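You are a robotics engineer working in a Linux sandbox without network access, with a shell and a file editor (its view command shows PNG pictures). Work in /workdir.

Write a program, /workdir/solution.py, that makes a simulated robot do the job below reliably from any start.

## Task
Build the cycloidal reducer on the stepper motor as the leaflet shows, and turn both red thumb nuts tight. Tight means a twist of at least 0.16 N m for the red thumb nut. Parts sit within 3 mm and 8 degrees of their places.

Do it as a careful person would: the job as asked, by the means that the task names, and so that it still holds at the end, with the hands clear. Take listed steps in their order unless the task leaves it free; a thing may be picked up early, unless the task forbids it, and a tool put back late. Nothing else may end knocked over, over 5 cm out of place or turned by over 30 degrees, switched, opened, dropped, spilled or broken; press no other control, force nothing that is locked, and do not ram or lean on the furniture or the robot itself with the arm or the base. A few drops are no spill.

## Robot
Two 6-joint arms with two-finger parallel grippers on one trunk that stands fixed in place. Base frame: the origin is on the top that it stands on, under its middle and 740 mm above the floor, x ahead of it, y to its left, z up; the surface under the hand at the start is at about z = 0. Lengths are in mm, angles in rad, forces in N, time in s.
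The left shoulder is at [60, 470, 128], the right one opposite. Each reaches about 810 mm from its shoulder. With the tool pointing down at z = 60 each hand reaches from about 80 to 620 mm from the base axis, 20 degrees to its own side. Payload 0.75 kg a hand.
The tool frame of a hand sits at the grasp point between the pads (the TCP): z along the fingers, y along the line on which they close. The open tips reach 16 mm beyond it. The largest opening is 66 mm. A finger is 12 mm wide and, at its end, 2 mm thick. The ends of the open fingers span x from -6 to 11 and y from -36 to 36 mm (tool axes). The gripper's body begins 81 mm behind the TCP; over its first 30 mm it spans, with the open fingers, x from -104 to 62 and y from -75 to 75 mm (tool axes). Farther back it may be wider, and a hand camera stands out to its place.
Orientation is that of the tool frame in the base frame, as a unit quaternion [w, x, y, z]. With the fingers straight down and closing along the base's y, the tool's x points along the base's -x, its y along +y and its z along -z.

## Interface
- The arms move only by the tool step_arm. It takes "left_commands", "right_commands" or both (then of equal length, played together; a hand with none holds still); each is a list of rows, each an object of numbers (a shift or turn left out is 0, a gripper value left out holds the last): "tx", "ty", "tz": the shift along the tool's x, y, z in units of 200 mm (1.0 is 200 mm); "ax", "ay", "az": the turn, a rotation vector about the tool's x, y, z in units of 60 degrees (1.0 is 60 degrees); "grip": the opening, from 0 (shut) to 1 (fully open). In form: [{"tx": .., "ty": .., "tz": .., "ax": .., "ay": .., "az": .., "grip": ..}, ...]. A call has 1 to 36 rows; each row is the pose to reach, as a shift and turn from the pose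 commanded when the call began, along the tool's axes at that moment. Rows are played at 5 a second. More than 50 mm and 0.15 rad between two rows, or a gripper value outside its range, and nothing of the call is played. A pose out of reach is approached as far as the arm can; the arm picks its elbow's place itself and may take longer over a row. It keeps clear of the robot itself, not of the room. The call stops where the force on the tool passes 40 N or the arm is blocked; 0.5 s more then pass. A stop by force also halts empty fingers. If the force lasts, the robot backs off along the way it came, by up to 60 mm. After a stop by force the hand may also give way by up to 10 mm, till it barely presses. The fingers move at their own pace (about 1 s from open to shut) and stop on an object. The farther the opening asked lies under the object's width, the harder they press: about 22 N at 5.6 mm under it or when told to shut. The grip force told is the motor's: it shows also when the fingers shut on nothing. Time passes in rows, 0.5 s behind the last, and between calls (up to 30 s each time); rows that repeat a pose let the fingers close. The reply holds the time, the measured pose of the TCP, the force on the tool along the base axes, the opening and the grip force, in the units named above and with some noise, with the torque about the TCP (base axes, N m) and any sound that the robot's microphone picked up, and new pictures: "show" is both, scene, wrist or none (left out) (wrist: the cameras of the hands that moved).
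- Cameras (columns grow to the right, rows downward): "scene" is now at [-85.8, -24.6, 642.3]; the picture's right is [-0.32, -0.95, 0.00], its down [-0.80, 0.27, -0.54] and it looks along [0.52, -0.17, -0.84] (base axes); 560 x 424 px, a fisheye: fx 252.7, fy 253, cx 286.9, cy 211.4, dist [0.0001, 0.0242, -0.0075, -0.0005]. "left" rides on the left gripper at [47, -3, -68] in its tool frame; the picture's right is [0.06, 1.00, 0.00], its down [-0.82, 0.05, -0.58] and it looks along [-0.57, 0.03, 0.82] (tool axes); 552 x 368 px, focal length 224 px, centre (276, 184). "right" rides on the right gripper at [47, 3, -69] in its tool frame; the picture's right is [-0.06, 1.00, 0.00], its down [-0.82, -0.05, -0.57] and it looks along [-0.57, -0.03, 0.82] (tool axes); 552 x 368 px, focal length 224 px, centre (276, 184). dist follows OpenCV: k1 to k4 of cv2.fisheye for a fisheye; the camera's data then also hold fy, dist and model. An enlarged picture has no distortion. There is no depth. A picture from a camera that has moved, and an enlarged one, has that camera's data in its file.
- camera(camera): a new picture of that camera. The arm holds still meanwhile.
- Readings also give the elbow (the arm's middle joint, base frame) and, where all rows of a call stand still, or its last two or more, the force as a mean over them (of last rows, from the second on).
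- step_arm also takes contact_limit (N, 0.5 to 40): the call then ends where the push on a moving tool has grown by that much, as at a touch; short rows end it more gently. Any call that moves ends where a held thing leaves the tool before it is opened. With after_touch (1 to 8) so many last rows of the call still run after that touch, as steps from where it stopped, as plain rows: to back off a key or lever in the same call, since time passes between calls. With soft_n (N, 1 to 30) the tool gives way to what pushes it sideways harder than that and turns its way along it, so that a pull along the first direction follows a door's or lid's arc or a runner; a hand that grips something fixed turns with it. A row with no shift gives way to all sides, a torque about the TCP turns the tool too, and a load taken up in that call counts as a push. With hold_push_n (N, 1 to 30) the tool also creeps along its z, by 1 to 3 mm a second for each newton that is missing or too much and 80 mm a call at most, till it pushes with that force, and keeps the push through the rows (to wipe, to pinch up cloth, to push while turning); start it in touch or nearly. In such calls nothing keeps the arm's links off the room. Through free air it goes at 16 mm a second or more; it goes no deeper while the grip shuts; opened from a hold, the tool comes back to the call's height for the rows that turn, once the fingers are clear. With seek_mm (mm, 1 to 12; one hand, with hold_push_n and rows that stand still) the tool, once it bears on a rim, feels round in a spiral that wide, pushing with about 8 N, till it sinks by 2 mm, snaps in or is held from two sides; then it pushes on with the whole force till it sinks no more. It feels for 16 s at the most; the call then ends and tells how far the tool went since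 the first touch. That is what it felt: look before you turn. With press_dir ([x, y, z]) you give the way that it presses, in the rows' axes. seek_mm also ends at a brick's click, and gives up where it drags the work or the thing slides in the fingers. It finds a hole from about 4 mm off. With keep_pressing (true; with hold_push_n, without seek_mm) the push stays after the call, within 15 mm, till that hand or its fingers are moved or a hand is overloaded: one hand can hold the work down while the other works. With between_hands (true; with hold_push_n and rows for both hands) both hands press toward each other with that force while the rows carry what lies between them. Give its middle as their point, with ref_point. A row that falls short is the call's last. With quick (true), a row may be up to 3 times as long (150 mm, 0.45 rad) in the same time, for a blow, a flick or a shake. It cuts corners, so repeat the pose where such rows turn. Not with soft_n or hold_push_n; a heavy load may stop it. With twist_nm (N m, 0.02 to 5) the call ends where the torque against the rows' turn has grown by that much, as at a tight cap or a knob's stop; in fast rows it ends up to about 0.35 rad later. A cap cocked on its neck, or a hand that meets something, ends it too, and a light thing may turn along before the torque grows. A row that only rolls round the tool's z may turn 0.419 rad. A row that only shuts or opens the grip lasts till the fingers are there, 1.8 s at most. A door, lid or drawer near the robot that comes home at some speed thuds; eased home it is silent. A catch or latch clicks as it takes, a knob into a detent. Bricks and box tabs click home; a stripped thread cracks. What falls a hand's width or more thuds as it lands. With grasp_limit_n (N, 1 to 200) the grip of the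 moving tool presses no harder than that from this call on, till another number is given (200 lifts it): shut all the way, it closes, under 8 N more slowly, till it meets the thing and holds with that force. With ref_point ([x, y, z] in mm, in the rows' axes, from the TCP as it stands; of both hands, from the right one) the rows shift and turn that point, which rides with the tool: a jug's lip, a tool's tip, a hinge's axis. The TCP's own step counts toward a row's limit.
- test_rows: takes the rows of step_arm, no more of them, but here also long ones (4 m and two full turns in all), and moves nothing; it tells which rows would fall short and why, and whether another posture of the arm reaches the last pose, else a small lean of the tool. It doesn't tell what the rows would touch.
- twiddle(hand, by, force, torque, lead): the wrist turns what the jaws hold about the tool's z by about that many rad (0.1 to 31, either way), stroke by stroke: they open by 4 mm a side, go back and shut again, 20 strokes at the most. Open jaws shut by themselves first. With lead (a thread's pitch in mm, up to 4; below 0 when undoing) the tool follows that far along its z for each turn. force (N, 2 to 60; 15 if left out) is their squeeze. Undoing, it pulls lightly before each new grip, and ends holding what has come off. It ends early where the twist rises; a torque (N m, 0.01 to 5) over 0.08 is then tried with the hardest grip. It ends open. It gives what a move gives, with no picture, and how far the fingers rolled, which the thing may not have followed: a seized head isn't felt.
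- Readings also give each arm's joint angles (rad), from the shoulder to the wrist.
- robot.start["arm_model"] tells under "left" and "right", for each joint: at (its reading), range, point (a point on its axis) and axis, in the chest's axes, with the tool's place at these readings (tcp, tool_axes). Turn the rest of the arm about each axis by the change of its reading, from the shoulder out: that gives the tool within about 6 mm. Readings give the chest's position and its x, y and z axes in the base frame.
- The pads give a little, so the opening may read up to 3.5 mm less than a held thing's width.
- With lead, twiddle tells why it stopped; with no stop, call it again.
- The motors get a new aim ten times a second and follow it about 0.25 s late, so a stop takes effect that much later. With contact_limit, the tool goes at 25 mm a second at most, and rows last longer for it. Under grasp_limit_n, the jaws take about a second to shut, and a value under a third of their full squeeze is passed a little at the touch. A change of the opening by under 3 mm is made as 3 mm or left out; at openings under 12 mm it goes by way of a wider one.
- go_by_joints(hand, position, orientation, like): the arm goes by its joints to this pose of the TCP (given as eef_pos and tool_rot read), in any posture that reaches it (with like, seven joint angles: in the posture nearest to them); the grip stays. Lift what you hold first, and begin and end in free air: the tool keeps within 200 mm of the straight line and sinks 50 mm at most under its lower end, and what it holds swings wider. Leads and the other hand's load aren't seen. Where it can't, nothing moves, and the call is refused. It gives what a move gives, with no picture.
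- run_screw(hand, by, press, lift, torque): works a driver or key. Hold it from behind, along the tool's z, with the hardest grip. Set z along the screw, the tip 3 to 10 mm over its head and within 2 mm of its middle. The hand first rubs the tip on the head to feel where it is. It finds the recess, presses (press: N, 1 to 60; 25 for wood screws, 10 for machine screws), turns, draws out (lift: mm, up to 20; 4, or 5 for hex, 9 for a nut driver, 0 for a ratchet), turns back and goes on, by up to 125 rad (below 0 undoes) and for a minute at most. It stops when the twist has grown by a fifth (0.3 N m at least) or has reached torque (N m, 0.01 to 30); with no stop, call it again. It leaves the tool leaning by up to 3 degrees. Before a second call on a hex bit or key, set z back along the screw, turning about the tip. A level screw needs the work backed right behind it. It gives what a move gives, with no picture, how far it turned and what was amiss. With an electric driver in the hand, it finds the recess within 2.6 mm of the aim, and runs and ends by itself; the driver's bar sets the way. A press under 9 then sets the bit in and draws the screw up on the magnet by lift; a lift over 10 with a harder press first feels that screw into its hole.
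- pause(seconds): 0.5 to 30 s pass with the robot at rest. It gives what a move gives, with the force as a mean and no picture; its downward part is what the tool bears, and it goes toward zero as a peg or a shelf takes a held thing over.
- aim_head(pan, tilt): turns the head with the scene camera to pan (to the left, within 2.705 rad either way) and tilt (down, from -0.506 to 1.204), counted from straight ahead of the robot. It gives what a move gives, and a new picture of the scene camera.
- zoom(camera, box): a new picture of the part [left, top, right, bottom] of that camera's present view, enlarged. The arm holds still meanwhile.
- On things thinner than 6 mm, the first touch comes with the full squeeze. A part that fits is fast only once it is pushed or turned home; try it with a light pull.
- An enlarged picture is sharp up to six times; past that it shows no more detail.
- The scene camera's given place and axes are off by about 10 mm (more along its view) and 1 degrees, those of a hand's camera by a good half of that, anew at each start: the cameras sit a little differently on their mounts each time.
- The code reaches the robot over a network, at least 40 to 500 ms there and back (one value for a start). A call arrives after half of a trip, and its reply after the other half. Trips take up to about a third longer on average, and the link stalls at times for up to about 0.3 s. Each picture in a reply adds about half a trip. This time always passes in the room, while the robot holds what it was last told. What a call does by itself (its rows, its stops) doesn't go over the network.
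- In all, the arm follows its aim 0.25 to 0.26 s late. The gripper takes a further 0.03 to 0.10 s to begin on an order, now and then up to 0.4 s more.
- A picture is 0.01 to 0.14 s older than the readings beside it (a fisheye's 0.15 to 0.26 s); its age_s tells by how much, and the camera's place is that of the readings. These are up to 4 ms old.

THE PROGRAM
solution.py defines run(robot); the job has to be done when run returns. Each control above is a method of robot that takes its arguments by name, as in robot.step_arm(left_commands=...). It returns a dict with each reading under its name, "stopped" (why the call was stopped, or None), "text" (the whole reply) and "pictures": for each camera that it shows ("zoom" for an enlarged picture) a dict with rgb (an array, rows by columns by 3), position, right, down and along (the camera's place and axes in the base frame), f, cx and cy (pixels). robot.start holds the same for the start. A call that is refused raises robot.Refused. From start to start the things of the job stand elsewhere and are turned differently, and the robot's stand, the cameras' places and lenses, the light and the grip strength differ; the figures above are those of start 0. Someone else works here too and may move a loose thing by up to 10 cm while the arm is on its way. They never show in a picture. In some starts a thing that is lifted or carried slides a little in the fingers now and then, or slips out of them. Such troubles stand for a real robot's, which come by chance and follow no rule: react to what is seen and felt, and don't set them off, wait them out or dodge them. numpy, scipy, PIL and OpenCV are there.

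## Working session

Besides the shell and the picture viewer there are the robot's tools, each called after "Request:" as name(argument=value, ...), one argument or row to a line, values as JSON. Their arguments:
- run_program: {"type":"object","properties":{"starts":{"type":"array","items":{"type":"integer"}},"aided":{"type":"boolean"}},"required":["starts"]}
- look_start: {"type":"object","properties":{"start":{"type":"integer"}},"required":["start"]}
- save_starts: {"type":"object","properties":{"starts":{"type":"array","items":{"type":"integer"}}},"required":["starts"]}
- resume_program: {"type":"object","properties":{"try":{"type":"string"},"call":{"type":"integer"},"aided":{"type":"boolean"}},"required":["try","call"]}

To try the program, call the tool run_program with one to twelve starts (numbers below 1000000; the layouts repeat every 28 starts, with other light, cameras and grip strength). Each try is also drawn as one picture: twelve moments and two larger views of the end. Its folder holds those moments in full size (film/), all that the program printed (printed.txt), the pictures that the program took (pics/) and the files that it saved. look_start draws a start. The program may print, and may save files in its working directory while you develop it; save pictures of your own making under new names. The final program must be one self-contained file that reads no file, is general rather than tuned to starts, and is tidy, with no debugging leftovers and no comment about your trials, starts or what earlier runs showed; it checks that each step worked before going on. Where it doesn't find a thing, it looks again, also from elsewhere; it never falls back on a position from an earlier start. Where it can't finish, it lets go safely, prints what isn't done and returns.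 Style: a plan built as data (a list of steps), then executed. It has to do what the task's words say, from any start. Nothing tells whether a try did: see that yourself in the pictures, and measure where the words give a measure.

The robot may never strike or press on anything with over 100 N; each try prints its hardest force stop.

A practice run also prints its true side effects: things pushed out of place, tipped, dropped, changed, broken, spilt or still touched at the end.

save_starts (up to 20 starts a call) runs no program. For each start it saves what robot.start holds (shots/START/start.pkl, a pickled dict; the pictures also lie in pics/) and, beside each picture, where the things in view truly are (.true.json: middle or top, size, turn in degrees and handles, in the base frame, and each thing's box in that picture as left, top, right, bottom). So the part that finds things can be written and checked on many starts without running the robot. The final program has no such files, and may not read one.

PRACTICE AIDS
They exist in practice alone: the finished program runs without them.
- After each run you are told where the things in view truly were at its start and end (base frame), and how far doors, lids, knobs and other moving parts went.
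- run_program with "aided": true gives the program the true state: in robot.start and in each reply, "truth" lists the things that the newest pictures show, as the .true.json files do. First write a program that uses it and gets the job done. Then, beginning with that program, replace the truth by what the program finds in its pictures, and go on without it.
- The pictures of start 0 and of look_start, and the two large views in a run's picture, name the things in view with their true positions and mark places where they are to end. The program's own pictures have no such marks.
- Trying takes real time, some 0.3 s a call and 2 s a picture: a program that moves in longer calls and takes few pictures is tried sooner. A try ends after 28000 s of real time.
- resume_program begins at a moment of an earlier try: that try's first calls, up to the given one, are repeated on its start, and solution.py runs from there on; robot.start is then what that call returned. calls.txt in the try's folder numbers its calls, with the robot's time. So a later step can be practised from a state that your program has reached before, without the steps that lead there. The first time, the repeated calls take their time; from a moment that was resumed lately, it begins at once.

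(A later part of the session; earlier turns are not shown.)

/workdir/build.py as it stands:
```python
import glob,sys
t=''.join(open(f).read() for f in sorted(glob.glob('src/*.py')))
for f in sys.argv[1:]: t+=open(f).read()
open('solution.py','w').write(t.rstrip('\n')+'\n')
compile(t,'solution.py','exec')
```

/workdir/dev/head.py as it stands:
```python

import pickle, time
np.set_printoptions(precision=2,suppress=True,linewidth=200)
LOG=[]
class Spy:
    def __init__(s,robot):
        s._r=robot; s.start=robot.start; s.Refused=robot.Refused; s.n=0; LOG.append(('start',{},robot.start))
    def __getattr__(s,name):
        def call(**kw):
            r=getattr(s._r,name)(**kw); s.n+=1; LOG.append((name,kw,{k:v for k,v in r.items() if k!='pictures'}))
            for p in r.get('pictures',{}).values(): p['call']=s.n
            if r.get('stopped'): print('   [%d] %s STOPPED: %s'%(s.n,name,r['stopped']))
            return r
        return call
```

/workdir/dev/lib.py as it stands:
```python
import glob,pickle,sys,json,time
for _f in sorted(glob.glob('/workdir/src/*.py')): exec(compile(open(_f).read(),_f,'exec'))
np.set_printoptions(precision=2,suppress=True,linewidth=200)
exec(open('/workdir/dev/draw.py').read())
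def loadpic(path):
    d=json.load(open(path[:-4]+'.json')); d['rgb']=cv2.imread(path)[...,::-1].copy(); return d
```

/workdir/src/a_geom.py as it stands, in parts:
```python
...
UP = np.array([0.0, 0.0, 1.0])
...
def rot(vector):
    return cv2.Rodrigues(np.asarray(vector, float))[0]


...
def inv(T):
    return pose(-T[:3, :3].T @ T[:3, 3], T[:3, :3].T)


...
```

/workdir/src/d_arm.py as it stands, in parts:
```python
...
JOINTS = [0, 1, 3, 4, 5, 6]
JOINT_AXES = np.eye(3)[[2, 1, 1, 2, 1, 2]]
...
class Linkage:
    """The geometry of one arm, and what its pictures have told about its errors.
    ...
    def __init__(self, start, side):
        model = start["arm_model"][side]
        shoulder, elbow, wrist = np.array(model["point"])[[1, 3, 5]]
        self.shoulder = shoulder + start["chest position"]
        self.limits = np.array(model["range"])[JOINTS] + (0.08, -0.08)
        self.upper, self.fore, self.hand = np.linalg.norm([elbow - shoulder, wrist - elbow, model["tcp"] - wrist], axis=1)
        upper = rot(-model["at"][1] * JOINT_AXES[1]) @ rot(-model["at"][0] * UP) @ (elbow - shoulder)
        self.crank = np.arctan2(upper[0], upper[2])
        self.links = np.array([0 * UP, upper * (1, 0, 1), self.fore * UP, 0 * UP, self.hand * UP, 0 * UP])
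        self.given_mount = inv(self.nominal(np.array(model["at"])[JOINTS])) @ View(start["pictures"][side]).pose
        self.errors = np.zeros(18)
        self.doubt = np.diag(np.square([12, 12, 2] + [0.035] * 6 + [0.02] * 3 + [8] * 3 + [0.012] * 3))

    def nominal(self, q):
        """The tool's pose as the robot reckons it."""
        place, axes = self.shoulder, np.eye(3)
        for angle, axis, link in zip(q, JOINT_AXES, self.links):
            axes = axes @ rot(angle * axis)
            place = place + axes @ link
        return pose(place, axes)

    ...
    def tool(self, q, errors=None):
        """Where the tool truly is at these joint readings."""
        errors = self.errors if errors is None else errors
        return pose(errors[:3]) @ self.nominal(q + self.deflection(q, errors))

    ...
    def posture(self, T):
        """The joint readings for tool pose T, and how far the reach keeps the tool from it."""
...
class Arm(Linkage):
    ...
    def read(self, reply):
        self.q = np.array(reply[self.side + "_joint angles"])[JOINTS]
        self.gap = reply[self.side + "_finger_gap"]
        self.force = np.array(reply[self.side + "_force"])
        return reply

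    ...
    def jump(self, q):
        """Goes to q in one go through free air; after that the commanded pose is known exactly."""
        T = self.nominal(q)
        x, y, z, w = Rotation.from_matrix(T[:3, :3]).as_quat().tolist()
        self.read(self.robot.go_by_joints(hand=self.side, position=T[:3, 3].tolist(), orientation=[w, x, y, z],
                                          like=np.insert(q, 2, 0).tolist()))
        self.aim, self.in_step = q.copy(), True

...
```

Request:
run_program(
  starts=[0,1,2,3,4,5,7,9,11,13],
  aided=true,
)

```text
start 0: the program crashed; ended at 6 s after 9 calls; force stops 0; side effects: none; picture: runs/009_start0/film.png
truly, at the start (base frame, mm): roller middle [329.0, 176.0, 8.0], turned 151.0 degrees; roller middle [283.0, 72.0, 8.0], turned 23.0 degrees; roller middle [364.0, 90.0, 8.0], turned 71.0 degrees; roller middle [337.0, -112.0, 8.0], turned 73.0 degrees; roller middle [410.0, 33.0, 8.0], turned 39.0 degrees; lobed disc middle [247.0, 147.0, 10.0], turned -15.0 degrees; output flange middle [298.0, -179.0, 24.0], turned 145.0 degrees; cover middle [233.0, -335.0, 8.0], turned -25.0 degrees; red thumb nut middle [88.0, -300.0, 7.0], turned -45.0 degrees; red thumb nut middle [390.0, -154.0, 7.0], turned 1.0 degrees; leaflet middle [552.0, -62.0, 133.0], turned -85.0 degrees; brass thumb nut middle [265.0, 325.0, 7.0], turned 90.0 degrees; brass thumb nut middle [205.0, 325.0, 7.0], turned 90.0 degrees; toothed rack middle [271.0, 425.0, 16.0], turned 86.0 degrees; cover plate middle [355.0, 425.0, 9.0], turned -2.0 degrees; toothed rack middle [195.0, 424.0, 16.0], turned -87.0 degrees
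truly, at the end (base frame, mm): roller middle [329.0, 176.0, 8.0], turned 151.0 degrees; roller middle [283.0, 72.0, 8.0], turned 23.0 degrees; roller middle [185.0, 14.0, 8.0], turned 52.0 degrees; roller middle [364.0, 90.0, 8.0], turned 71.0 degrees; roller middle [337.0, -112.0, 8.0], turned 73.0 degrees; roller middle [410.0, 33.0, 8.0], turned 39.0 degrees; lobed disc middle [247.0, 147.0, 10.0], turned -15.0 degrees; output flange middle [298.0, -179.0, 24.0], turned 145.0 degrees; cover middle [233.0, -335.0, 8.0], turned -25.0 degrees; red thumb nut middle [88.0, -300.0, 7.0], turned -45.0 degrees; red thumb nut middle [390.0, -154.0, 7.0], turned 1.0 degrees; toothed rack middle [271.0, 425.0, 16.0], turned 86.0 degrees; cover plate middle [355.0, 425.0, 9.0], turned -2.0 degrees; brass thumb nut middle [265.0, 325.0, 7.0], turned 90.0 degrees; toothed rack middle [195.0, 424.0, 16.0], turned -87.0 degrees; brass thumb nut middle [205.0, 325.0, 7.0], turned 90.0 degrees
[269. -24.]
Traceback (most recent call last):
  File "solution.py", line 628, in run
    a.follow([a.posture(T)[0]]); pic('motor')
    ~~~~~~~~^^^^^^^^^^^^^^^^^^^
  File "solution.py", line 565, in follow
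    if self.play(aims[first:first + 24], **options)["stopped"]:
       ~~~~~~~~~^^^^^^^^^^^^^^^^^^^^^^^^^^^^^^^^^^^
  File "solution.py", line 535, in play
    reply = self.read(self.robot.step_arm(**{self.side + "_commands": rows}, **options))
                      ~~~~~~~~~~~~~~~~~~~^^^^^^^^^^^^^^^^^^^^^^^^^^^^^^^^^^^^^^^^^^^^^^
  File "solution.py", line 603, in call
    r=getattr(s._r,name)(**kw); s.n+=1; LOG.append((name,kw,{k:v for k,v in r.items() if k!='pictures'}))
Refused: row 1 steps farther than a row can; nothing moved

start 1: the program crashed; ended at 5 s after 9 calls; force stops 0; side effects: none; picture: runs/009_start1/film.png
truly, at the start (base frame, mm): roller middle [468.0, 295.0, 8.0], turned 10.0 degrees; roller middle [286.0, -74.0, 8.0], turned 99.0 degrees; roller middle [229.0, 129.0, 8.0], turned -8.0 degrees; roller middle [331.0, 264.0, 8.0], turned 102.0 degrees; roller middle [411.0, -5.0, 8.0], turned 108.0 degrees; roller middle [397.0, 61.0, 8.0], turned -86.0 degrees; lobed disc middle [207.0, 243.0, 10.0], turned 99.0 degrees; output flange middle [332.0, 113.0, 24.0], turned -22.0 degrees; cover middle [265.0, -256.0, 8.0], turned -69.0 degrees; red thumb nut middle [452.0, -272.0, 7.0], turned -169.0 degrees; red thumb nut middle [245.0, 59.0, 7.0], turned -25.0 degrees; brass thumb nut middle [315.0, 375.0, 7.0], turned 90.0 degrees; brass thumb nut middle [255.0, 375.0, 7.0], turned 90.0 degrees; leaflet middle [567.0, 36.0, 133.0], turned -87.0 degrees; toothed rack middle [320.0, 476.0, 16.0], turned 86.0 degrees; toothed rack middle [244.0, 475.0, 16.0], turned -87.0 degrees
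truly, at the end (base frame, mm): roller middle [468.0, 295.0, 8.0], turned 10.0 degrees; roller middle [286.0, -74.0, 8.0], turned 99.0 degrees; roller middle [229.0, 129.0, 8.0], turned -8.0 degrees; roller middle [331.0, 264.0, 8.0], turned 102.0 degrees; roller middle [411.0, -5.0, 8.0], turned 108.0 degrees; roller middle [397.0, 61.0, 8.0], turned -86.0 degrees; lobed disc middle [207.0, 243.0, 10.0], turned 99.0 degrees; output flange middle [332.0, 113.0, 24.0], turned -22.0 degrees; cover middle [265.0, -256.0, 8.0], turned -69.0 degrees; red thumb nut middle [245.0, 59.0, 7.0], turned -25.0 degrees; brass thumb nut middle [315.0, 375.0, 7.0], turned 90.0 degrees; brass thumb nut middle [255.0, 375.0, 7.0], turned 90.0 degrees; toothed rack middle [320.0, 476.0, 16.0], turned 86.0 degrees; toothed rack middle [244.0, 475.0, 16.0], turned -87.0 degrees; cover plate middle [405.0, 475.0, 9.0], turned -2.0 degrees; leaflet middle [593.0, 640.0, 133.0], turned -90.0 degrees
[329.  24.]
Traceback (most recent call last):
  File "solution.py", line 628, in run
    a.follow([a.posture(T)[0]]); pic('motor')
    ~~~~~~~~^^^^^^^^^^^^^^^^^^^
  File "solution.py", line 565, in follow
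    if self.play(aims[first:first + 24], **options)["stopped"]:
       ~~~~~~~~~^^^^^^^^^^^^^^^^^^^^^^^^^^^^^^^^^^^
  File "solution.py", line 535, in play
    reply = self.read(self.robot.step_arm(**{self.side + "_commands": rows}, **options))
                      ~~~~~~~~~~~~~~~~~~~^^^^^^^^^^^^^^^^^^^^^^^^^^^^^^^^^^^^^^^^^^^^^^
  File "solution.py", line 603, in call
    r=getattr(s._r,name)(**kw); s.n+=1; LOG.append((name,kw,{k:v for k,v in r.items() if k!='pictures'}))
Refused: row 1 steps farther than a row can; nothing moved

start 2: the program crashed; ended at 6 s after 9 calls; force stops 0; side effects: none; picture: runs/009_start2/film.png
truly, at the start (base frame, mm): roller middle [329.0, 208.0, 8.0], turned -122.0 degrees; roller middle [376.0, 70.0, 8.0], turned 117.0 degrees; lobed disc middle [307.0, 85.0, 10.0], turned -57.0 degrees; output flange middle [178.0, 12.0, 24.0], turned 48.0 degrees; cover middle [302.0, -280.0, 8.0], turned 136.0 degrees; red thumb nut middle [286.0, -141.0, 7.0], turned 41.0 degrees; red thumb nut middle [332.0, -142.0, 7.0], turned 93.0 degrees; leaflet middle [548.0, -13.0, 133.0], turned -92.0 degrees; brass thumb nut middle [265.0, 325.0, 7.0], turned 90.0 degrees; brass thumb nut middle [205.0, 325.0, 7.0], turned 90.0 degrees; toothed rack middle [271.0, 425.0, 16.0], turned 86.0 degrees; cover plate middle [355.0, 425.0, 9.0], turned -2.0 degrees; toothed rack middle [195.0, 424.0, 16.0], turned -87.0 degrees; leaflet middle [544.0, 590.0, 133.0], turned -90.0 degrees
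truly, at the end (base frame, mm): roller middle [212.0, 190.0, 8.0], turned 96.0 degrees; roller middle [204.0, 80.0, 8.0], turned -43.0 degrees; roller middle [329.0, 208.0, 8.0], turned -122.0 degrees; roller middle [211.0, 150.0, 8.0], turned 34.0 degrees; roller middle [376.0, 70.0, 8.0], turned 117.0 degrees; lobed disc middle [307.0, 85.0, 10.0], turned -57.0 degrees; output flange middle [178.0, 12.0, 24.0], turned 48.0 degrees; cover middle [302.0, -280.0, 8.0], turned 136.0 degrees; red thumb nut middle [286.0, -141.0, 7.0], turned 41.0 degrees; red thumb nut middle [332.0, -142.0, 7.0], turned 93.0 degrees; toothed rack middle [271.0, 425.0, 16.0], turned 86.0 degrees; cover plate middle [355.0, 425.0, 9.0], turned -2.0 degrees; brass thumb nut middle [265.0, 325.0, 7.0], turned 90.0 degrees; toothed rack middle [195.0, 424.0, 16.0], turned -87.0 degrees; brass thumb nut middle [205.0, 325.0, 7.0], turned 90.0 degrees; leaflet middle [544.0, 590.0, 133.0], turned -90.0 degrees
[281. -30.]
Traceback (most recent call last):
  File "solution.py", line 628, in run
    a.follow([a.posture(T)[0]]); pic('motor')
    ~~~~~~~~^^^^^^^^^^^^^^^^^^^
  File "solution.py", line 565, in follow
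    if self.play(aims[first:first + 24], **options)["stopped"]:
       ~~~~~~~~~^^^^^^^^^^^^^^^^^^^^^^^^^^^^^^^^^^^
  File "solution.py", line 535, in play
    reply = self.read(self.robot.step_arm(**{self.side + "_commands": rows}, **options))
                      ~~~~~~~~~~~~~~~~~~~^^^^^^^^^^^^^^^^^^^^^^^^^^^^^^^^^^^^^^^^^^^^^^
  File "solution.py", line 603, in call
    r=getattr(s._r,name)(**kw); s.n+=1; LOG.append((name,kw,{k:v for k,v in r.items() if k!='pictures'}))
Refused: row 1 steps farther than a row can; nothing moved

start 3: the program crashed; ended at 6 s after 9 calls; force stops 0; side effects: none; picture: runs/009_start3/film.png
truly, at the start (base frame, mm): roller middle [305.0, 136.0, 8.0], turned -35.0 degrees; roller middle [416.0, -82.0, 8.0], turned 89.0 degrees; lobed disc middle [392.0, 203.0, 10.0], turned -4.0 degrees; output flange middle [296.0, 199.0, 24.0], turned 5.0 degrees; cover middle [341.0, -201.0, 8.0], turned -137.0 degrees; red thumb nut middle [171.0, -196.0, 7.0], turned -149.0 degrees; red thumb nut middle [217.0, -168.0, 7.0], turned 167.0 degrees; cover plate middle [355.0, 475.0, 9.0], turned -2.0 degrees; brass thumb nut middle [265.0, 375.0, 7.0], turned 90.0 degrees; leaflet middle [566.0, 38.0, 133.0], turned -88.0 degrees; toothed rack middle [270.0, 476.0, 16.0], turned 86.0 degrees; brass thumb nut middle [205.0, 375.0, 7.0], turned 90.0 degrees; leaflet middle [543.0, 640.0, 133.0], turned -90.0 degrees; toothed rack middle [194.0, 475.0, 16.0], turned -87.0 degrees
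truly, at the end (base frame, mm): roller middle [263.0, 139.0, 8.0], turned 73.0 degrees; roller middle [204.0, 84.0, 8.0], turned 112.0 degrees; roller middle [186.0, -126.0, 8.0], turned 160.0 degrees; roller middle [305.0, 136.0, 8.0], turned -35.0 degrees; roller middle [205.0, 1.0, 8.0], turned 93.0 degrees; roller middle [416.0, -82.0, 8.0], turned 89.0 degrees; lobed disc middle [392.0, 203.0, 10.0], turned -4.0 degrees; output flange middle [296.0, 199.0, 24.0], turned 5.0 degrees; cover middle [341.0, -201.0, 8.0], turned -137.0 degrees; red thumb nut middle [171.0, -196.0, 7.0], turned -149.0 degrees; red thumb nut middle [217.0, -168.0, 7.0], turned 167.0 degrees; brass thumb nut middle [265.0, 375.0, 7.0], turned 90.0 degrees; toothed rack middle [270.0, 476.0, 16.0], turned 86.0 degrees; brass thumb nut middle [205.0, 375.0, 7.0], turned 90.0 degrees; cover plate middle [355.0, 475.0, 9.0], turned -2.0 degrees; toothed rack middle [194.0, 475.0, 16.0], turned -87.0 degrees
[281.  12.]
Traceback (most recent call last):
  File "solution.py", line 628, in run
    a.follow([a.posture(T)[0]]); pic('motor')
    ~~~~~~~~^^^^^^^^^^^^^^^^^^^
  File "solution.py", line 565, in follow
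    if self.play(aims[first:first + 24], **options)["stopped"]:
       ~~~~~~~~~^^^^^^^^^^^^^^^^^^^^^^^^^^^^^^^^^^^
  File "solution.py", line 535, in play
    reply = self.read(self.robot.step_arm(**{self.side + "_commands": rows}, **options))
                      ~~~~~~~~~~~~~~~~~~~^^^^^^^^^^^^^^^^^^^^^^^^^^^^^^^^^^^^^^^^^^^^^^
  File "solution.py", line 603, in call
    r=getattr(s._r,name)(**kw); s.n+=1; LOG.append((name,kw,{k:v for k,v in r.items() if k!='pictures'}))
Refused: row 1 steps farther than a row can; nothing moved

start 4: the program crashed; ended at 7 s after 9 calls; force stops 0; side effects: none; picture: runs/009_start4/film.png
truly, at the start (base frame, mm): roller middle [190.0, 192.0, 8.0], turned 153.0 degrees; roller middle [404.0, 188.0, 8.0], turned -10.0 degrees; roller middle [302.0, 143.0, 8.0], turned 109.0 degrees; roller middle [222.0, -40.0, 8.0], turned 11.0 degrees; lobed disc middle [427.0, -14.0, 10.0], turned -91.0 degrees; output flange middle [438.0, 121.0, 24.0], turned -150.0 degrees; cover middle [398.0, -158.0, 8.0], turned -90.0 degrees; red thumb nut middle [154.0, -26.0, 7.0], turned 170.0 degrees; red thumb nut middle [262.0, -25.0, 7.0], turned 38.0 degrees; brass thumb nut middle [315.0, 375.0, 7.0], turned 90.0 degrees; brass thumb nut middle [255.0, 375.0, 7.0], turned 90.0 degrees; toothed rack middle [320.0, 476.0, 16.0], turned 86.0 degrees; cover plate middle [405.0, 475.0, 9.0], turned -2.0 degrees; toothed rack middle [244.0, 475.0, 16.0], turned -87.0 degrees; leaflet middle [611.0, -36.0, 133.0], turned -87.0 degrees
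truly, at the end (base frame, mm): roller middle [404.0, 188.0, 8.0], turned -10.0 degrees; roller middle [302.0, 143.0, 8.0], turned 109.0 degrees; roller middle [222.0, -40.0, 8.0], turned 11.0 degrees; lobed disc middle [427.0, -14.0, 10.0], turned -91.0 degrees; output flange middle [438.0, 121.0, 24.0], turned -150.0 degrees; cover middle [398.0, -158.0, 8.0], turned -90.0 degrees; red thumb nut middle [154.0, -26.0, 7.0], turned 170.0 degrees; red thumb nut middle [262.0, -25.0, 7.0], turned 38.0 degrees; brass thumb nut middle [315.0, 375.0, 7.0], turned 90.0 degrees; brass thumb nut middle [255.0, 375.0, 7.0], turned 90.0 degrees; toothed rack middle [320.0, 476.0, 16.0], turned 86.0 degrees; toothed rack middle [244.0, 475.0, 16.0], turned -87.0 degrees; cover plate middle [405.0, 475.0, 9.0], turned -2.0 degrees; leaflet middle [593.0, 640.0, 133.0], turned -90.0 degrees; servo middle [245.0, 780.0, 22.0], turned -84.0 degrees
[329.  18.]
Traceback (most recent call last):
  File "solution.py", line 628, in run
    a.follow([a.posture(T)[0]]); pic('motor')
    ~~~~~~~~^^^^^^^^^^^^^^^^^^^
  File "solution.py", line 565, in follow
    if self.play(aims[first:first + 24], **options)["stopped"]:
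       ~~~~~~~~~^^^^^^^^^^^^^^^^^^^^^^^^^^^^^^^^^^^
  File "solution.py", line 535, in play
    reply = self.read(self.robot.step_arm(**{self.side + "_commands": rows}, **options))
                      ~~~~~~~~~~~~~~~~~~~^^^^^^^^^^^^^^^^^^^^^^^^^^^^^^^^^^^^^^^^^^^^^^
  File "solution.py", line 603, in call
    r=getattr(s._r,name)(**kw); s.n+=1; LOG.append((name,kw,{k:v for k,v in r.items() if k!='pictures'}))
Refused: row 1 steps farther than a row can; nothing moved

start 5: the program crashed; ended at 6 s after 9 calls; force stops 0; side effects: none; picture: runs/009_start5/film.png
truly, at the start (base frame, mm): roller middle [268.0, -178.0, 8.0], turned -112.0 degrees; roller middle [429.0, 174.0, 8.0], turned -10.0 degrees; roller middle [300.0, 38.0, 8.0], turned -126.0 degrees; roller middle [242.0, -97.0, 8.0], turned 118.0 degrees; roller middle [402.0, 115.0, 8.0], turned -161.0 degrees; lobed disc middle [434.0, -202.0, 10.0], turned -179.0 degrees; output flange middle [68.0, -251.0, 24.0], turned -153.0 degrees; cover middle [277.0, -299.0, 8.0], turned -74.0 degrees; red thumb nut middle [342.0, 19.0, 7.0], turned -47.0 degrees; red thumb nut middle [154.0, -55.0, 7.0], turned -171.0 degrees; leaflet middle [593.0, 540.0, 133.0], turned -90.0 degrees; cover plate middle [405.0, 375.0, 9.0], turned -2.0 degrees; toothed rack middle [320.0, 376.0, 16.0], turned 86.0 degrees; toothed rack middle [244.0, 375.0, 16.0], turned -87.0 degrees; brass thumb nut middle [315.0, 275.0, 7.0], turned 90.0 degrees; brass thumb nut middle [255.0, 275.0, 7.0], turned 90.0 degrees
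truly, at the end (base frame, mm): roller middle [268.0, -178.0, 8.0], turned -112.0 degrees; roller middle [429.0, 174.0, 8.0], turned -10.0 degrees; roller middle [300.0, 38.0, 8.0], turned -126.0 degrees; roller middle [423.0, 23.0, 8.0], turned -10.0 degrees; roller middle [242.0, -97.0, 8.0], turned 118.0 degrees; roller middle [402.0, 115.0, 8.0], turned -161.0 degrees; lobed disc middle [434.0, -202.0, 10.0], turned -179.0 degrees; output flange middle [68.0, -251.0, 24.0], turned -153.0 degrees; cover middle [277.0, -299.0, 8.0], turned -74.0 degrees; red thumb nut middle [342.0, 19.0, 7.0], turned -47.0 degrees; red thumb nut middle [154.0, -55.0, 7.0], turned -171.0 degrees; toothed rack middle [244.0, 375.0, 16.0], turned -87.0 degrees; toothed rack middle [320.0, 376.0, 16.0], turned 86.0 degrees; cover plate middle [405.0, 375.0, 9.0], turned -2.0 degrees; brass thumb nut middle [315.0, 275.0, 7.0], turned 90.0 degrees; brass thumb nut middle [255.0, 275.0, 7.0], turned 90.0 degrees
[341. -78.]
Traceback (most recent call last):
  File "solution.py", line 628, in run
    a.follow([a.posture(T)[0]]); pic('motor')
    ~~~~~~~~^^^^^^^^^^^^^^^^^^^
  File "solution.py", line 565, in follow
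    if self.play(aims[first:first + 24], **options)["stopped"]:
       ~~~~~~~~~^^^^^^^^^^^^^^^^^^^^^^^^^^^^^^^^^^^
  File "solution.py", line 535, in play
    reply = self.read(self.robot.step_arm(**{self.side + "_commands": rows}, **options))
                      ~~~~~~~~~~~~~~~~~~~^^^^^^^^^^^^^^^^^^^^^^^^^^^^^^^^^^^^^^^^^^^^^^
  File "solution.py", line 603, in call
    r=getattr(s._r,name)(**kw); s.n+=1; LOG.append((name,kw,{k:v for k,v in r.items() if k!='pictures'}))
Refused: row 1 steps farther than a row can; nothing moved

start 7: the program crashed; ended at 7 s after 9 calls; force stops 0; side effects: none; picture: runs/009_start7/film.png
truly, at the start (base frame, mm): roller middle [281.0, 90.0, 8.0], turned -18.0 degrees; roller middle [305.0, 270.0, 8.0], turned -106.0 degrees; roller middle [267.0, 162.0, 8.0], turned 115.0 degrees; roller middle [206.0, 19.0, 8.0], turned 100.0 degrees; roller middle [408.0, -17.0, 8.0], turned 1.0 degrees; roller middle [239.0, 52.0, 8.0], turned -4.0 degrees; lobed disc middle [342.0, 184.0, 10.0], turned -67.0 degrees; output flange middle [227.0, -62.0, 24.0], turned 169.0 degrees; cover middle [374.0, -245.0, 8.0], turned 114.0 degrees; red thumb nut middle [62.0, -133.0, 7.0], turned 15.0 degrees; red thumb nut middle [244.0, -240.0, 7.0], turned 19.0 degrees; brass thumb nut middle [255.0, 325.0, 7.0], turned 90.0 degrees; brass thumb nut middle [315.0, 325.0, 7.0], turned 90.0 degrees; leaflet middle [609.0, -80.0, 133.0], turned -90.0 degrees; toothed rack middle [321.0, 425.0, 16.0], turned 86.0 degrees
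truly, at the end (base frame, mm): roller middle [281.0, 90.0, 8.0], turned -18.0 degrees; roller middle [305.0, 270.0, 8.0], turned -106.0 degrees; roller middle [267.0, 162.0, 8.0], turned 115.0 degrees; roller middle [206.0, 19.0, 8.0], turned 100.0 degrees; roller middle [408.0, -17.0, 8.0], turned 1.0 degrees; roller middle [239.0, 52.0, 8.0], turned -4.0 degrees; lobed disc middle [342.0, 184.0, 10.0], turned -67.0 degrees; output flange middle [227.0, -62.0, 24.0], turned 169.0 degrees; cover middle [374.0, -245.0, 8.0], turned 114.0 degrees; red thumb nut middle [62.0, -133.0, 7.0], turned 15.0 degrees; red thumb nut middle [244.0, -240.0, 7.0], turned 19.0 degrees; toothed rack middle [321.0, 425.0, 16.0], turned 86.0 degrees; toothed rack middle [245.0, 424.0, 16.0], turned -87.0 degrees; brass thumb nut middle [315.0, 325.0, 7.0], turned 90.0 degrees; brass thumb nut middle [255.0, 325.0, 7.0], turned 90.0 degrees; cover plate middle [405.0, 425.0, 9.0], turned -2.0 degrees
[329. -39.]
Traceback (most recent call last):
  File "solution.py", line 628, in run
    a.follow([a.posture(T)[0]]); pic('motor')
    ~~~~~~~~^^^^^^^^^^^^^^^^^^^
  File "solution.py", line 565, in follow
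    if self.play(aims[first:first + 24], **options)["stopped"]:
       ~~~~~~~~~^^^^^^^^^^^^^^^^^^^^^^^^^^^^^^^^^^^
  File "solution.py", line 535, in play
    reply = self.read(self.robot.step_arm(**{self.side + "_commands": rows}, **options))
                      ~~~~~~~~~~~~~~~~~~~^^^^^^^^^^^^^^^^^^^^^^^^^^^^^^^^^^^^^^^^^^^^^^
  File "solution.py", line 603, in call
    r=getattr(s._r,name)(**kw); s.n+=1; LOG.append((name,kw,{k:v for k,v in r.items() if k!='pictures'}))
Refused: row 1 steps farther than a row can; nothing moved

start 9: the program crashed; ended at 7 s after 9 calls; force stops 0; side effects: none; picture: runs/009_start9/film.png
truly, at the start (base frame, mm): roller middle [315.0, 164.0, 8.0], turned 89.0 degrees; roller middle [392.0, 150.0, 8.0], turned 25.0 degrees; roller middle [323.0, 280.0, 8.0], turned -32.0 degrees; roller middle [398.0, -7.0, 8.0], turned -94.0 degrees; lobed disc middle [181.0, -66.0, 10.0], turned 9.0 degrees; output flange middle [80.0, -216.0, 24.0], turned 2.0 degrees; cover middle [369.0, -215.0, 8.0], turned 49.0 degrees; red thumb nut middle [297.0, -326.0, 7.0], turned -19.0 degrees; red thumb nut middle [173.0, 2.0, 7.0], turned 78.0 degrees; leaflet middle [566.0, 53.0, 133.0], turned -89.0 degrees; brass thumb nut middle [265.0, 375.0, 7.0], turned 90.0 degrees; brass thumb nut middle [205.0, 375.0, 7.0], turned 90.0 degrees; toothed rack middle [270.0, 476.0, 16.0], turned 86.0 degrees; cover plate middle [355.0, 475.0, 9.0], turned -2.0 degrees; toothed rack middle [194.0, 475.0, 16.0], turned -87.0 degrees
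truly, at the end (base frame, mm): roller middle [195.0, 88.0, 8.0], turned -169.0 degrees; roller middle [315.0, 164.0, 8.0], turned 89.0 degrees; roller middle [392.0, 150.0, 8.0], turned 25.0 degrees; roller middle [323.0, 280.0, 8.0], turned -32.0 degrees; roller middle [177.0, -151.0, 8.0], turned 15.0 degrees; roller middle [398.0, -7.0, 8.0], turned -94.0 degrees; lobed disc middle [181.0, -66.0, 10.0], turned 9.0 degrees; output flange middle [80.0, -216.0, 24.0], turned 2.0 degrees; cover middle [369.0, -215.0, 8.0], turned 49.0 degrees; red thumb nut middle [297.0, -326.0, 7.0], turned -19.0 degrees; red thumb nut middle [173.0, 2.0, 7.0], turned 78.0 degrees; brass thumb nut middle [265.0, 375.0, 7.0], turned 90.0 degrees; toothed rack middle [270.0, 476.0, 16.0], turned 86.0 degrees; brass thumb nut middle [205.0, 375.0, 7.0], turned 90.0 degrees; cover plate middle [355.0, 475.0, 9.0], turned -2.0 degrees; toothed rack middle [194.0, 475.0, 16.0], turned -87.0 degrees
[278.  27.]
Traceback (most recent call last):
  File "solution.py", line 628, in run
    a.follow([a.posture(T)[0]]); pic('motor')
    ~~~~~~~~^^^^^^^^^^^^^^^^^^^
  File "solution.py", line 565, in follow
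    if self.play(aims[first:first + 24], **options)["stopped"]:
       ~~~~~~~~~^^^^^^^^^^^^^^^^^^^^^^^^^^^^^^^^^^^
  File "solution.py", line 535, in play
    reply = self.read(self.robot.step_arm(**{self.side + "_commands": rows}, **options))
                      ~~~~~~~~~~~~~~~~~~~^^^^^^^^^^^^^^^^^^^^^^^^^^^^^^^^^^^^^^^^^^^^^^
  File "solution.py", line 603, in call
    r=getattr(s._r,name)(**kw); s.n+=1; LOG.append((name,kw,{k:v for k,v in r.items() if k!='pictures'}))
Refused: row 1 steps farther than a row can; nothing moved

start 11: the program crashed; ended at 6 s after 9 calls; force stops 0; side effects: none; picture: runs/009_start11/film.png
truly, at the start (base frame, mm): roller middle [434.0, -126.0, 8.0], turned -37.0 degrees; roller middle [326.0, 225.0, 8.0], turned -51.0 degrees; roller middle [244.0, 121.0, 8.0], turned -7.0 degrees; roller middle [293.0, 87.0, 8.0], turned 103.0 degrees; roller middle [237.0, 174.0, 8.0], turned -27.0 degrees; lobed disc middle [420.0, 194.0, 10.0], turned 150.0 degrees; output flange middle [434.0, 9.0, 24.0], turned -8.0 degrees; cover middle [361.0, -180.0, 8.0], turned 92.0 degrees; red thumb nut middle [431.0, -67.0, 7.0], turned 116.0 degrees; brass thumb nut middle [255.0, 325.0, 7.0], turned 90.0 degrees; brass thumb nut middle [315.0, 325.0, 7.0], turned 90.0 degrees; toothed rack middle [321.0, 425.0, 16.0], turned 86.0 degrees; leaflet middle [601.0, -61.0, 133.0], turned -88.0 degrees; toothed rack middle [245.0, 424.0, 16.0], turned -87.0 degrees; cover plate middle [405.0, 425.0, 9.0], turned -2.0 degrees
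truly, at the end (base frame, mm): roller middle [434.0, -126.0, 8.0], turned -37.0 degrees; roller middle [326.0, 225.0, 8.0], turned -51.0 degrees; roller middle [244.0, 121.0, 8.0], turned -7.0 degrees; roller middle [293.0, 87.0, 8.0], turned 103.0 degrees; lobed disc middle [420.0, 194.0, 10.0], turned 150.0 degrees; output flange middle [434.0, 9.0, 24.0], turned -8.0 degrees; cover middle [361.0, -180.0, 8.0], turned 92.0 degrees; red thumb nut middle [476.0, -313.0, 7.0], turned 86.0 degrees; red thumb nut middle [431.0, -67.0, 7.0], turned 116.0 degrees; toothed rack middle [321.0, 425.0, 16.0], turned 86.0 degrees; toothed rack middle [245.0, 424.0, 16.0], turned -87.0 degrees; brass thumb nut middle [315.0, 325.0, 7.0], turned 90.0 degrees; brass thumb nut middle [255.0, 325.0, 7.0], turned 90.0 degrees; cover plate middle [405.0, 425.0, 9.0], turned -2.0 degrees; leaflet middle [594.0, 590.0, 133.0], turned -90.0 degrees; servo middle [245.0, 730.0, 22.0], turned -84.0 degrees
[323. -33.]
Traceback (most recent call last):
  File "solution.py", line 628, in run
    a.follow([a.posture(T)[0]]); pic('motor')
    ~~~~~~~~^^^^^^^^^^^^^^^^^^^
  File "solution.py", line 565, in follow
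    if self.play(aims[first:first + 24], **options)["stopped"]:
       ~~~~~~~~~^^^^^^^^^^^^^^^^^^^^^^^^^^^^^^^^^^^
  File "solution.py", line 535, in play
    reply = self.read(self.robot.step_arm(**{self.side + "_commands": rows}, **options))
                      ~~~~~~~~~~~~~~~~~~~^^^^^^^^^^^^^^^^^^^^^^^^^^^^^^^^^^^^^^^^^^^^^^
  File "solution.py", line 603, in call
    r=getattr(s._r,name)(**kw); s.n+=1; LOG.append((name,kw,{k:v for k,v in r.items() if k!='pictures'}))
Refused: row 1 steps farther than a row can; nothing moved

start 13: the program crashed; ended at 6 s after 9 calls; force stops 0; side effects: none; picture: runs/009_start13/film.png
truly, at the start (base frame, mm): roller middle [402.0, -70.0, 8.0], turned 139.0 degrees; roller middle [389.0, 82.0, 8.0], turned -117.0 degrees; roller middle [417.0, 193.0, 8.0], turned 136.0 degrees; roller middle [152.0, 197.0, 8.0], turned -93.0 degrees; lobed disc middle [283.0, 214.0, 10.0], turned -158.0 degrees; output flange middle [263.0, -291.0, 24.0], turned -178.0 degrees; cover middle [368.0, -189.0, 8.0], turned -91.0 degrees; red thumb nut middle [123.0, 34.0, 7.0], turned -129.0 degrees; red thumb nut middle [120.0, -286.0, 7.0], turned 180.0 degrees; leaflet middle [545.0, -49.0, 133.0], turned -94.0 degrees; brass thumb nut middle [265.0, 375.0, 7.0], turned 90.0 degrees; brass thumb nut middle [205.0, 375.0, 7.0], turned 90.0 degrees; toothed rack middle [271.0, 475.0, 16.0], turned 86.0 degrees
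truly, at the end (base frame, mm): roller middle [402.0, -70.0, 8.0], turned 139.0 degrees; roller middle [147.0, -75.0, 8.0], turned -59.0 degrees; roller middle [389.0, 82.0, 8.0], turned -117.0 degrees; roller middle [248.0, -65.0, 8.0], turned -28.0 degrees; lobed disc middle [283.0, 214.0, 10.0], turned -158.0 degrees; output flange middle [263.0, -291.0, 24.0], turned -178.0 degrees; cover middle [368.0, -189.0, 8.0], turned -91.0 degrees; red thumb nut middle [123.0, 34.0, 7.0], turned -129.0 degrees; red thumb nut middle [120.0, -286.0, 7.0], turned 180.0 degrees; brass thumb nut middle [265.0, 375.0, 7.0], turned 90.0 degrees; toothed rack middle [271.0, 475.0, 16.0], turned 86.0 degrees; cover plate middle [355.0, 475.0, 9.0], turned -2.0 degrees; brass thumb nut middle [205.0, 375.0, 7.0], turned 90.0 degrees; toothed rack middle [195.0, 474.0, 16.0], turned -87.0 degrees; leaflet middle [544.0, 640.0, 133.0], turned -90.0 degrees; servo middle [195.0, 780.0, 22.0], turned -84.0 degrees
[284.  18.]
Traceback (most recent call last):
  File "solution.py", line 628, in run
    a.follow([a.posture(T)[0]]); pic('motor')
    ~~~~~~~~^^^^^^^^^^^^^^^^^^^
  File "solution.py", line 565, in follow
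    if self.play(aims[first:first + 24], **options)["stopped"]:
       ~~~~~~~~~^^^^^^^^^^^^^^^^^^^^^^^^^^^^^^^^^^^
  File "solution.py", line 535, in play
    reply = self.read(self.robot.step_arm(**{self.side + "_commands": rows}, **options))
                      ~~~~~~~~~~~~~~~~~~~^^^^^^^^^^^^^^^^^^^^^^^^^^^^^^^^^^^^^^^^^^^^^^
  File "solution.py", line 603, in call
    r=getattr(s._r,name)(**kw); s.n+=1; LOG.append((name,kw,{k:v for k,v in r.items() if k!='pictures'}))
Refused: row 1 steps farther than a row can; nothing moved
```

```bash
cd /workdir
python3 - <<'EOF'
import pickle
st=pickle.load(open('/workdir/shots/0/start.pkl','rb')); print(st['arm_model']['left'])
EOF
```

```text
{'at': [1.05418, 0.30927, 0.0, 0.98786, 0.0014, 1.86785, 1.04982], 'range': [[-3.05433, 3.05433], [-1.81514, 1.22173], [0.0, 0.0], [0.03491, 3.10669], [-3.05433, 3.05433], [-1.8326, 2.19911], [-3.05433, 3.05433]], 'point': [[60.0, 470.0, -48.0], [60.0, 470.0, 0.0], [60.0, 470.0, 0.0], [133.1, 341.3, 267.7], [228.2, 173.8, 321.7], [275.8, 90.1, 348.7], [274.5, 92.2, 244.0]], 'axis': [[0.0, 0.0, -1.0], [0.8695, 0.4939, 0.0], [0.0, 0.0, 0.0], [0.8695, 0.4939, 0.0], [-0.4756, 0.8372, -0.2702], [0.8697, 0.4936, -0.0013], [0.0127, -0.0197, 0.9997]], 'slides': [False, False, False, False, False, False, False], 'tcp': [273.3, 94.1, 149.0], 'tool_axes': [[-0.9999, 0.0039, 0.012], [0.0041, 0.9998, 0.0197], [-0.012, 0.0197, -0.9997]]}
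```

```bash
cd /workdir && python3 - <<'EOF'
s=open('src/d_arm.py').read()
s=s.replace('''        upper = rot(-model["at"][1] * JOINT_AXES[1]) @ rot(-model["at"][0] * UP) @ (elbow - shoulder)
''','''        self.signs = np.where(JOINT_AXES[:, 2], np.sign(model["axis"][0][2]), 1)
        q = np.array(model["at"])[JOINTS] * self.signs
        upper = rot(-q[1] * JOINT_AXES[1]) @ rot(-q[0] * UP) @ (elbow - shoulder)
''')
s=s.replace('inv(self.nominal(np.array(model["at"])[JOINTS]))','inv(self.nominal(q))')
s=s.replace('''" + "_joint angles"])[JOINTS]''','''" + "_joint angles"])[JOINTS] * self.signs''')
s=s.replace('''"_joint angles"])[JOINTS]\n''','''"_joint angles"])[JOINTS] * self.signs\n''')
s=s.replace('np.insert(q, 2, 0)','np.insert(q * self.signs, 2, 0)')
open('src/d_arm.py','w').write(s)
EOF
grep -n signs src/d_arm.py; python3 build.py dev/head.py dev/x4.py && python3 - <<'EOF'
exec(open('/workdir/dev/lib.py').read())
st=pickle.load(open('shots/0/start.pkl','rb'))
for s in('left','right'):
    L=Linkage(st,s); q=np.array(st[s+'_joint angles'])[JOINTS]*L.signs; print(L.upper,L.fore,L.hand,L.crank,L.nominal(q)[:3,3],st[s+'_eef_pos'],L.given_mount[:3,3])
    L.errors=np.random.normal(size=18)*np.sqrt(np.diag(L.doubt)); print((L.posture(L.tool(q))[0]-q)*1e3)
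EOF
```

```text
24:        self.signs = np.where(JOINT_AXES[:, 2], np.sign(model["axis"][0][2]), 1)
25:        q = np.array(model["at"])[JOINTS] * self.signs
107:        self.q = np.array(reply[self.side + "_joint angles"])[JOINTS] * self.signs
123:                                          like=np.insert(q * self.signs, 2, 0).tolist()))
305.89310224325095 300.04288026880425 199.75570079474576 0.1957964506182349 [273.28  94.31 277.27] [273.4, 94.1, 277.1] [ 46.32  -3.61 -69.11]
[ 0.    0.03 -0.03  0.    0.04  0.  ]
305.87562831974697 299.95054592382394 199.74856695355788 0.19596753785312965 [ 305.59 -176.44  251.94] [305.7, -176.6, 251.8] [ 47.36   3.   -68.88]
[ 0.   -0.   -0.   -0.   -0.01 -0.  ]
```

Request:
run_program(
  starts=[0],
  aided=true,
)

```text
start 0: the program ran to its end; ended at 87 s after 41 calls; force stops 0; side effects: none; picture: runs/010_start0/film.png
truly, at the start (base frame, mm): roller middle [329.0, 176.0, 8.0], turned 151.0 degrees; roller middle [283.0, 72.0, 8.0], turned 23.0 degrees; roller middle [364.0, 90.0, 8.0], turned 71.0 degrees; roller middle [337.0, -112.0, 8.0], turned 73.0 degrees; roller middle [410.0, 33.0, 8.0], turned 39.0 degrees; lobed disc middle [247.0, 147.0, 10.0], turned -15.0 degrees; output flange middle [298.0, -179.0, 24.0], turned 145.0 degrees; cover middle [233.0, -335.0, 8.0], turned -25.0 degrees; red thumb nut middle [88.0, -300.0, 7.0], turned -45.0 degrees; red thumb nut middle [390.0, -154.0, 7.0], turned 1.0 degrees; leaflet middle [552.0, -62.0, 133.0], turned -85.0 degrees; brass thumb nut middle [265.0, 325.0, 7.0], turned 90.0 degrees; brass thumb nut middle [205.0, 325.0, 7.0], turned 90.0 degrees; toothed rack middle [271.0, 425.0, 16.0], turned 86.0 degrees; cover plate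 middle [355.0, 425.0, 9.0], turned -2.0 degrees; toothed rack middle [195.0, 424.0, 16.0], turned -87.0 degrees
truly, at the end (base frame, mm): roller middle [283.0, 72.0, 8.0], turned 23.0 degrees; roller middle [185.0, 14.0, 8.0], turned 52.0 degrees; roller middle [138.0, -63.0, 8.0], turned -161.0 degrees; roller middle [364.0, 90.0, 8.0], turned 71.0 degrees; roller middle [337.0, -112.0, 8.0], turned 73.0 degrees; roller middle [410.0, 33.0, 8.0], turned 39.0 degrees; lobed disc middle [247.0, 147.0, 10.0], turned -15.0 degrees; output flange middle [298.0, -179.0, 24.0], turned 145.0 degrees; cover middle [233.0, -335.0, 8.0], turned -25.0 degrees; red thumb nut middle [88.0, -300.0, 7.0], turned -45.0 degrees; red thumb nut middle [390.0, -154.0, 7.0], turned 1.0 degrees; toothed rack middle [271.0, 425.0, 16.0], turned 86.0 degrees; cover plate middle [355.0, 425.0, 9.0], turned -2.0 degrees; brass thumb nut middle [265.0, 325.0, 7.0], turned 90.0 degrees; toothed rack middle [195.0, 424.0, 16.0], turned -87.0 degrees; brass thumb nut middle [205.0, 325.0, 7.0], turned 90.0 degrees
[269. -24.]
left [[-4.36 -4.52 -7.18  0.45 -0.28 -3.84]
 [ 5.27 10.45  6.25  1.91  1.98  4.31]]
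right [[ -6.07  -3.66 -10.75  -0.33   1.01  -4.03]
 [  5.12   8.4    7.82   1.74   2.03   4.98]]
```

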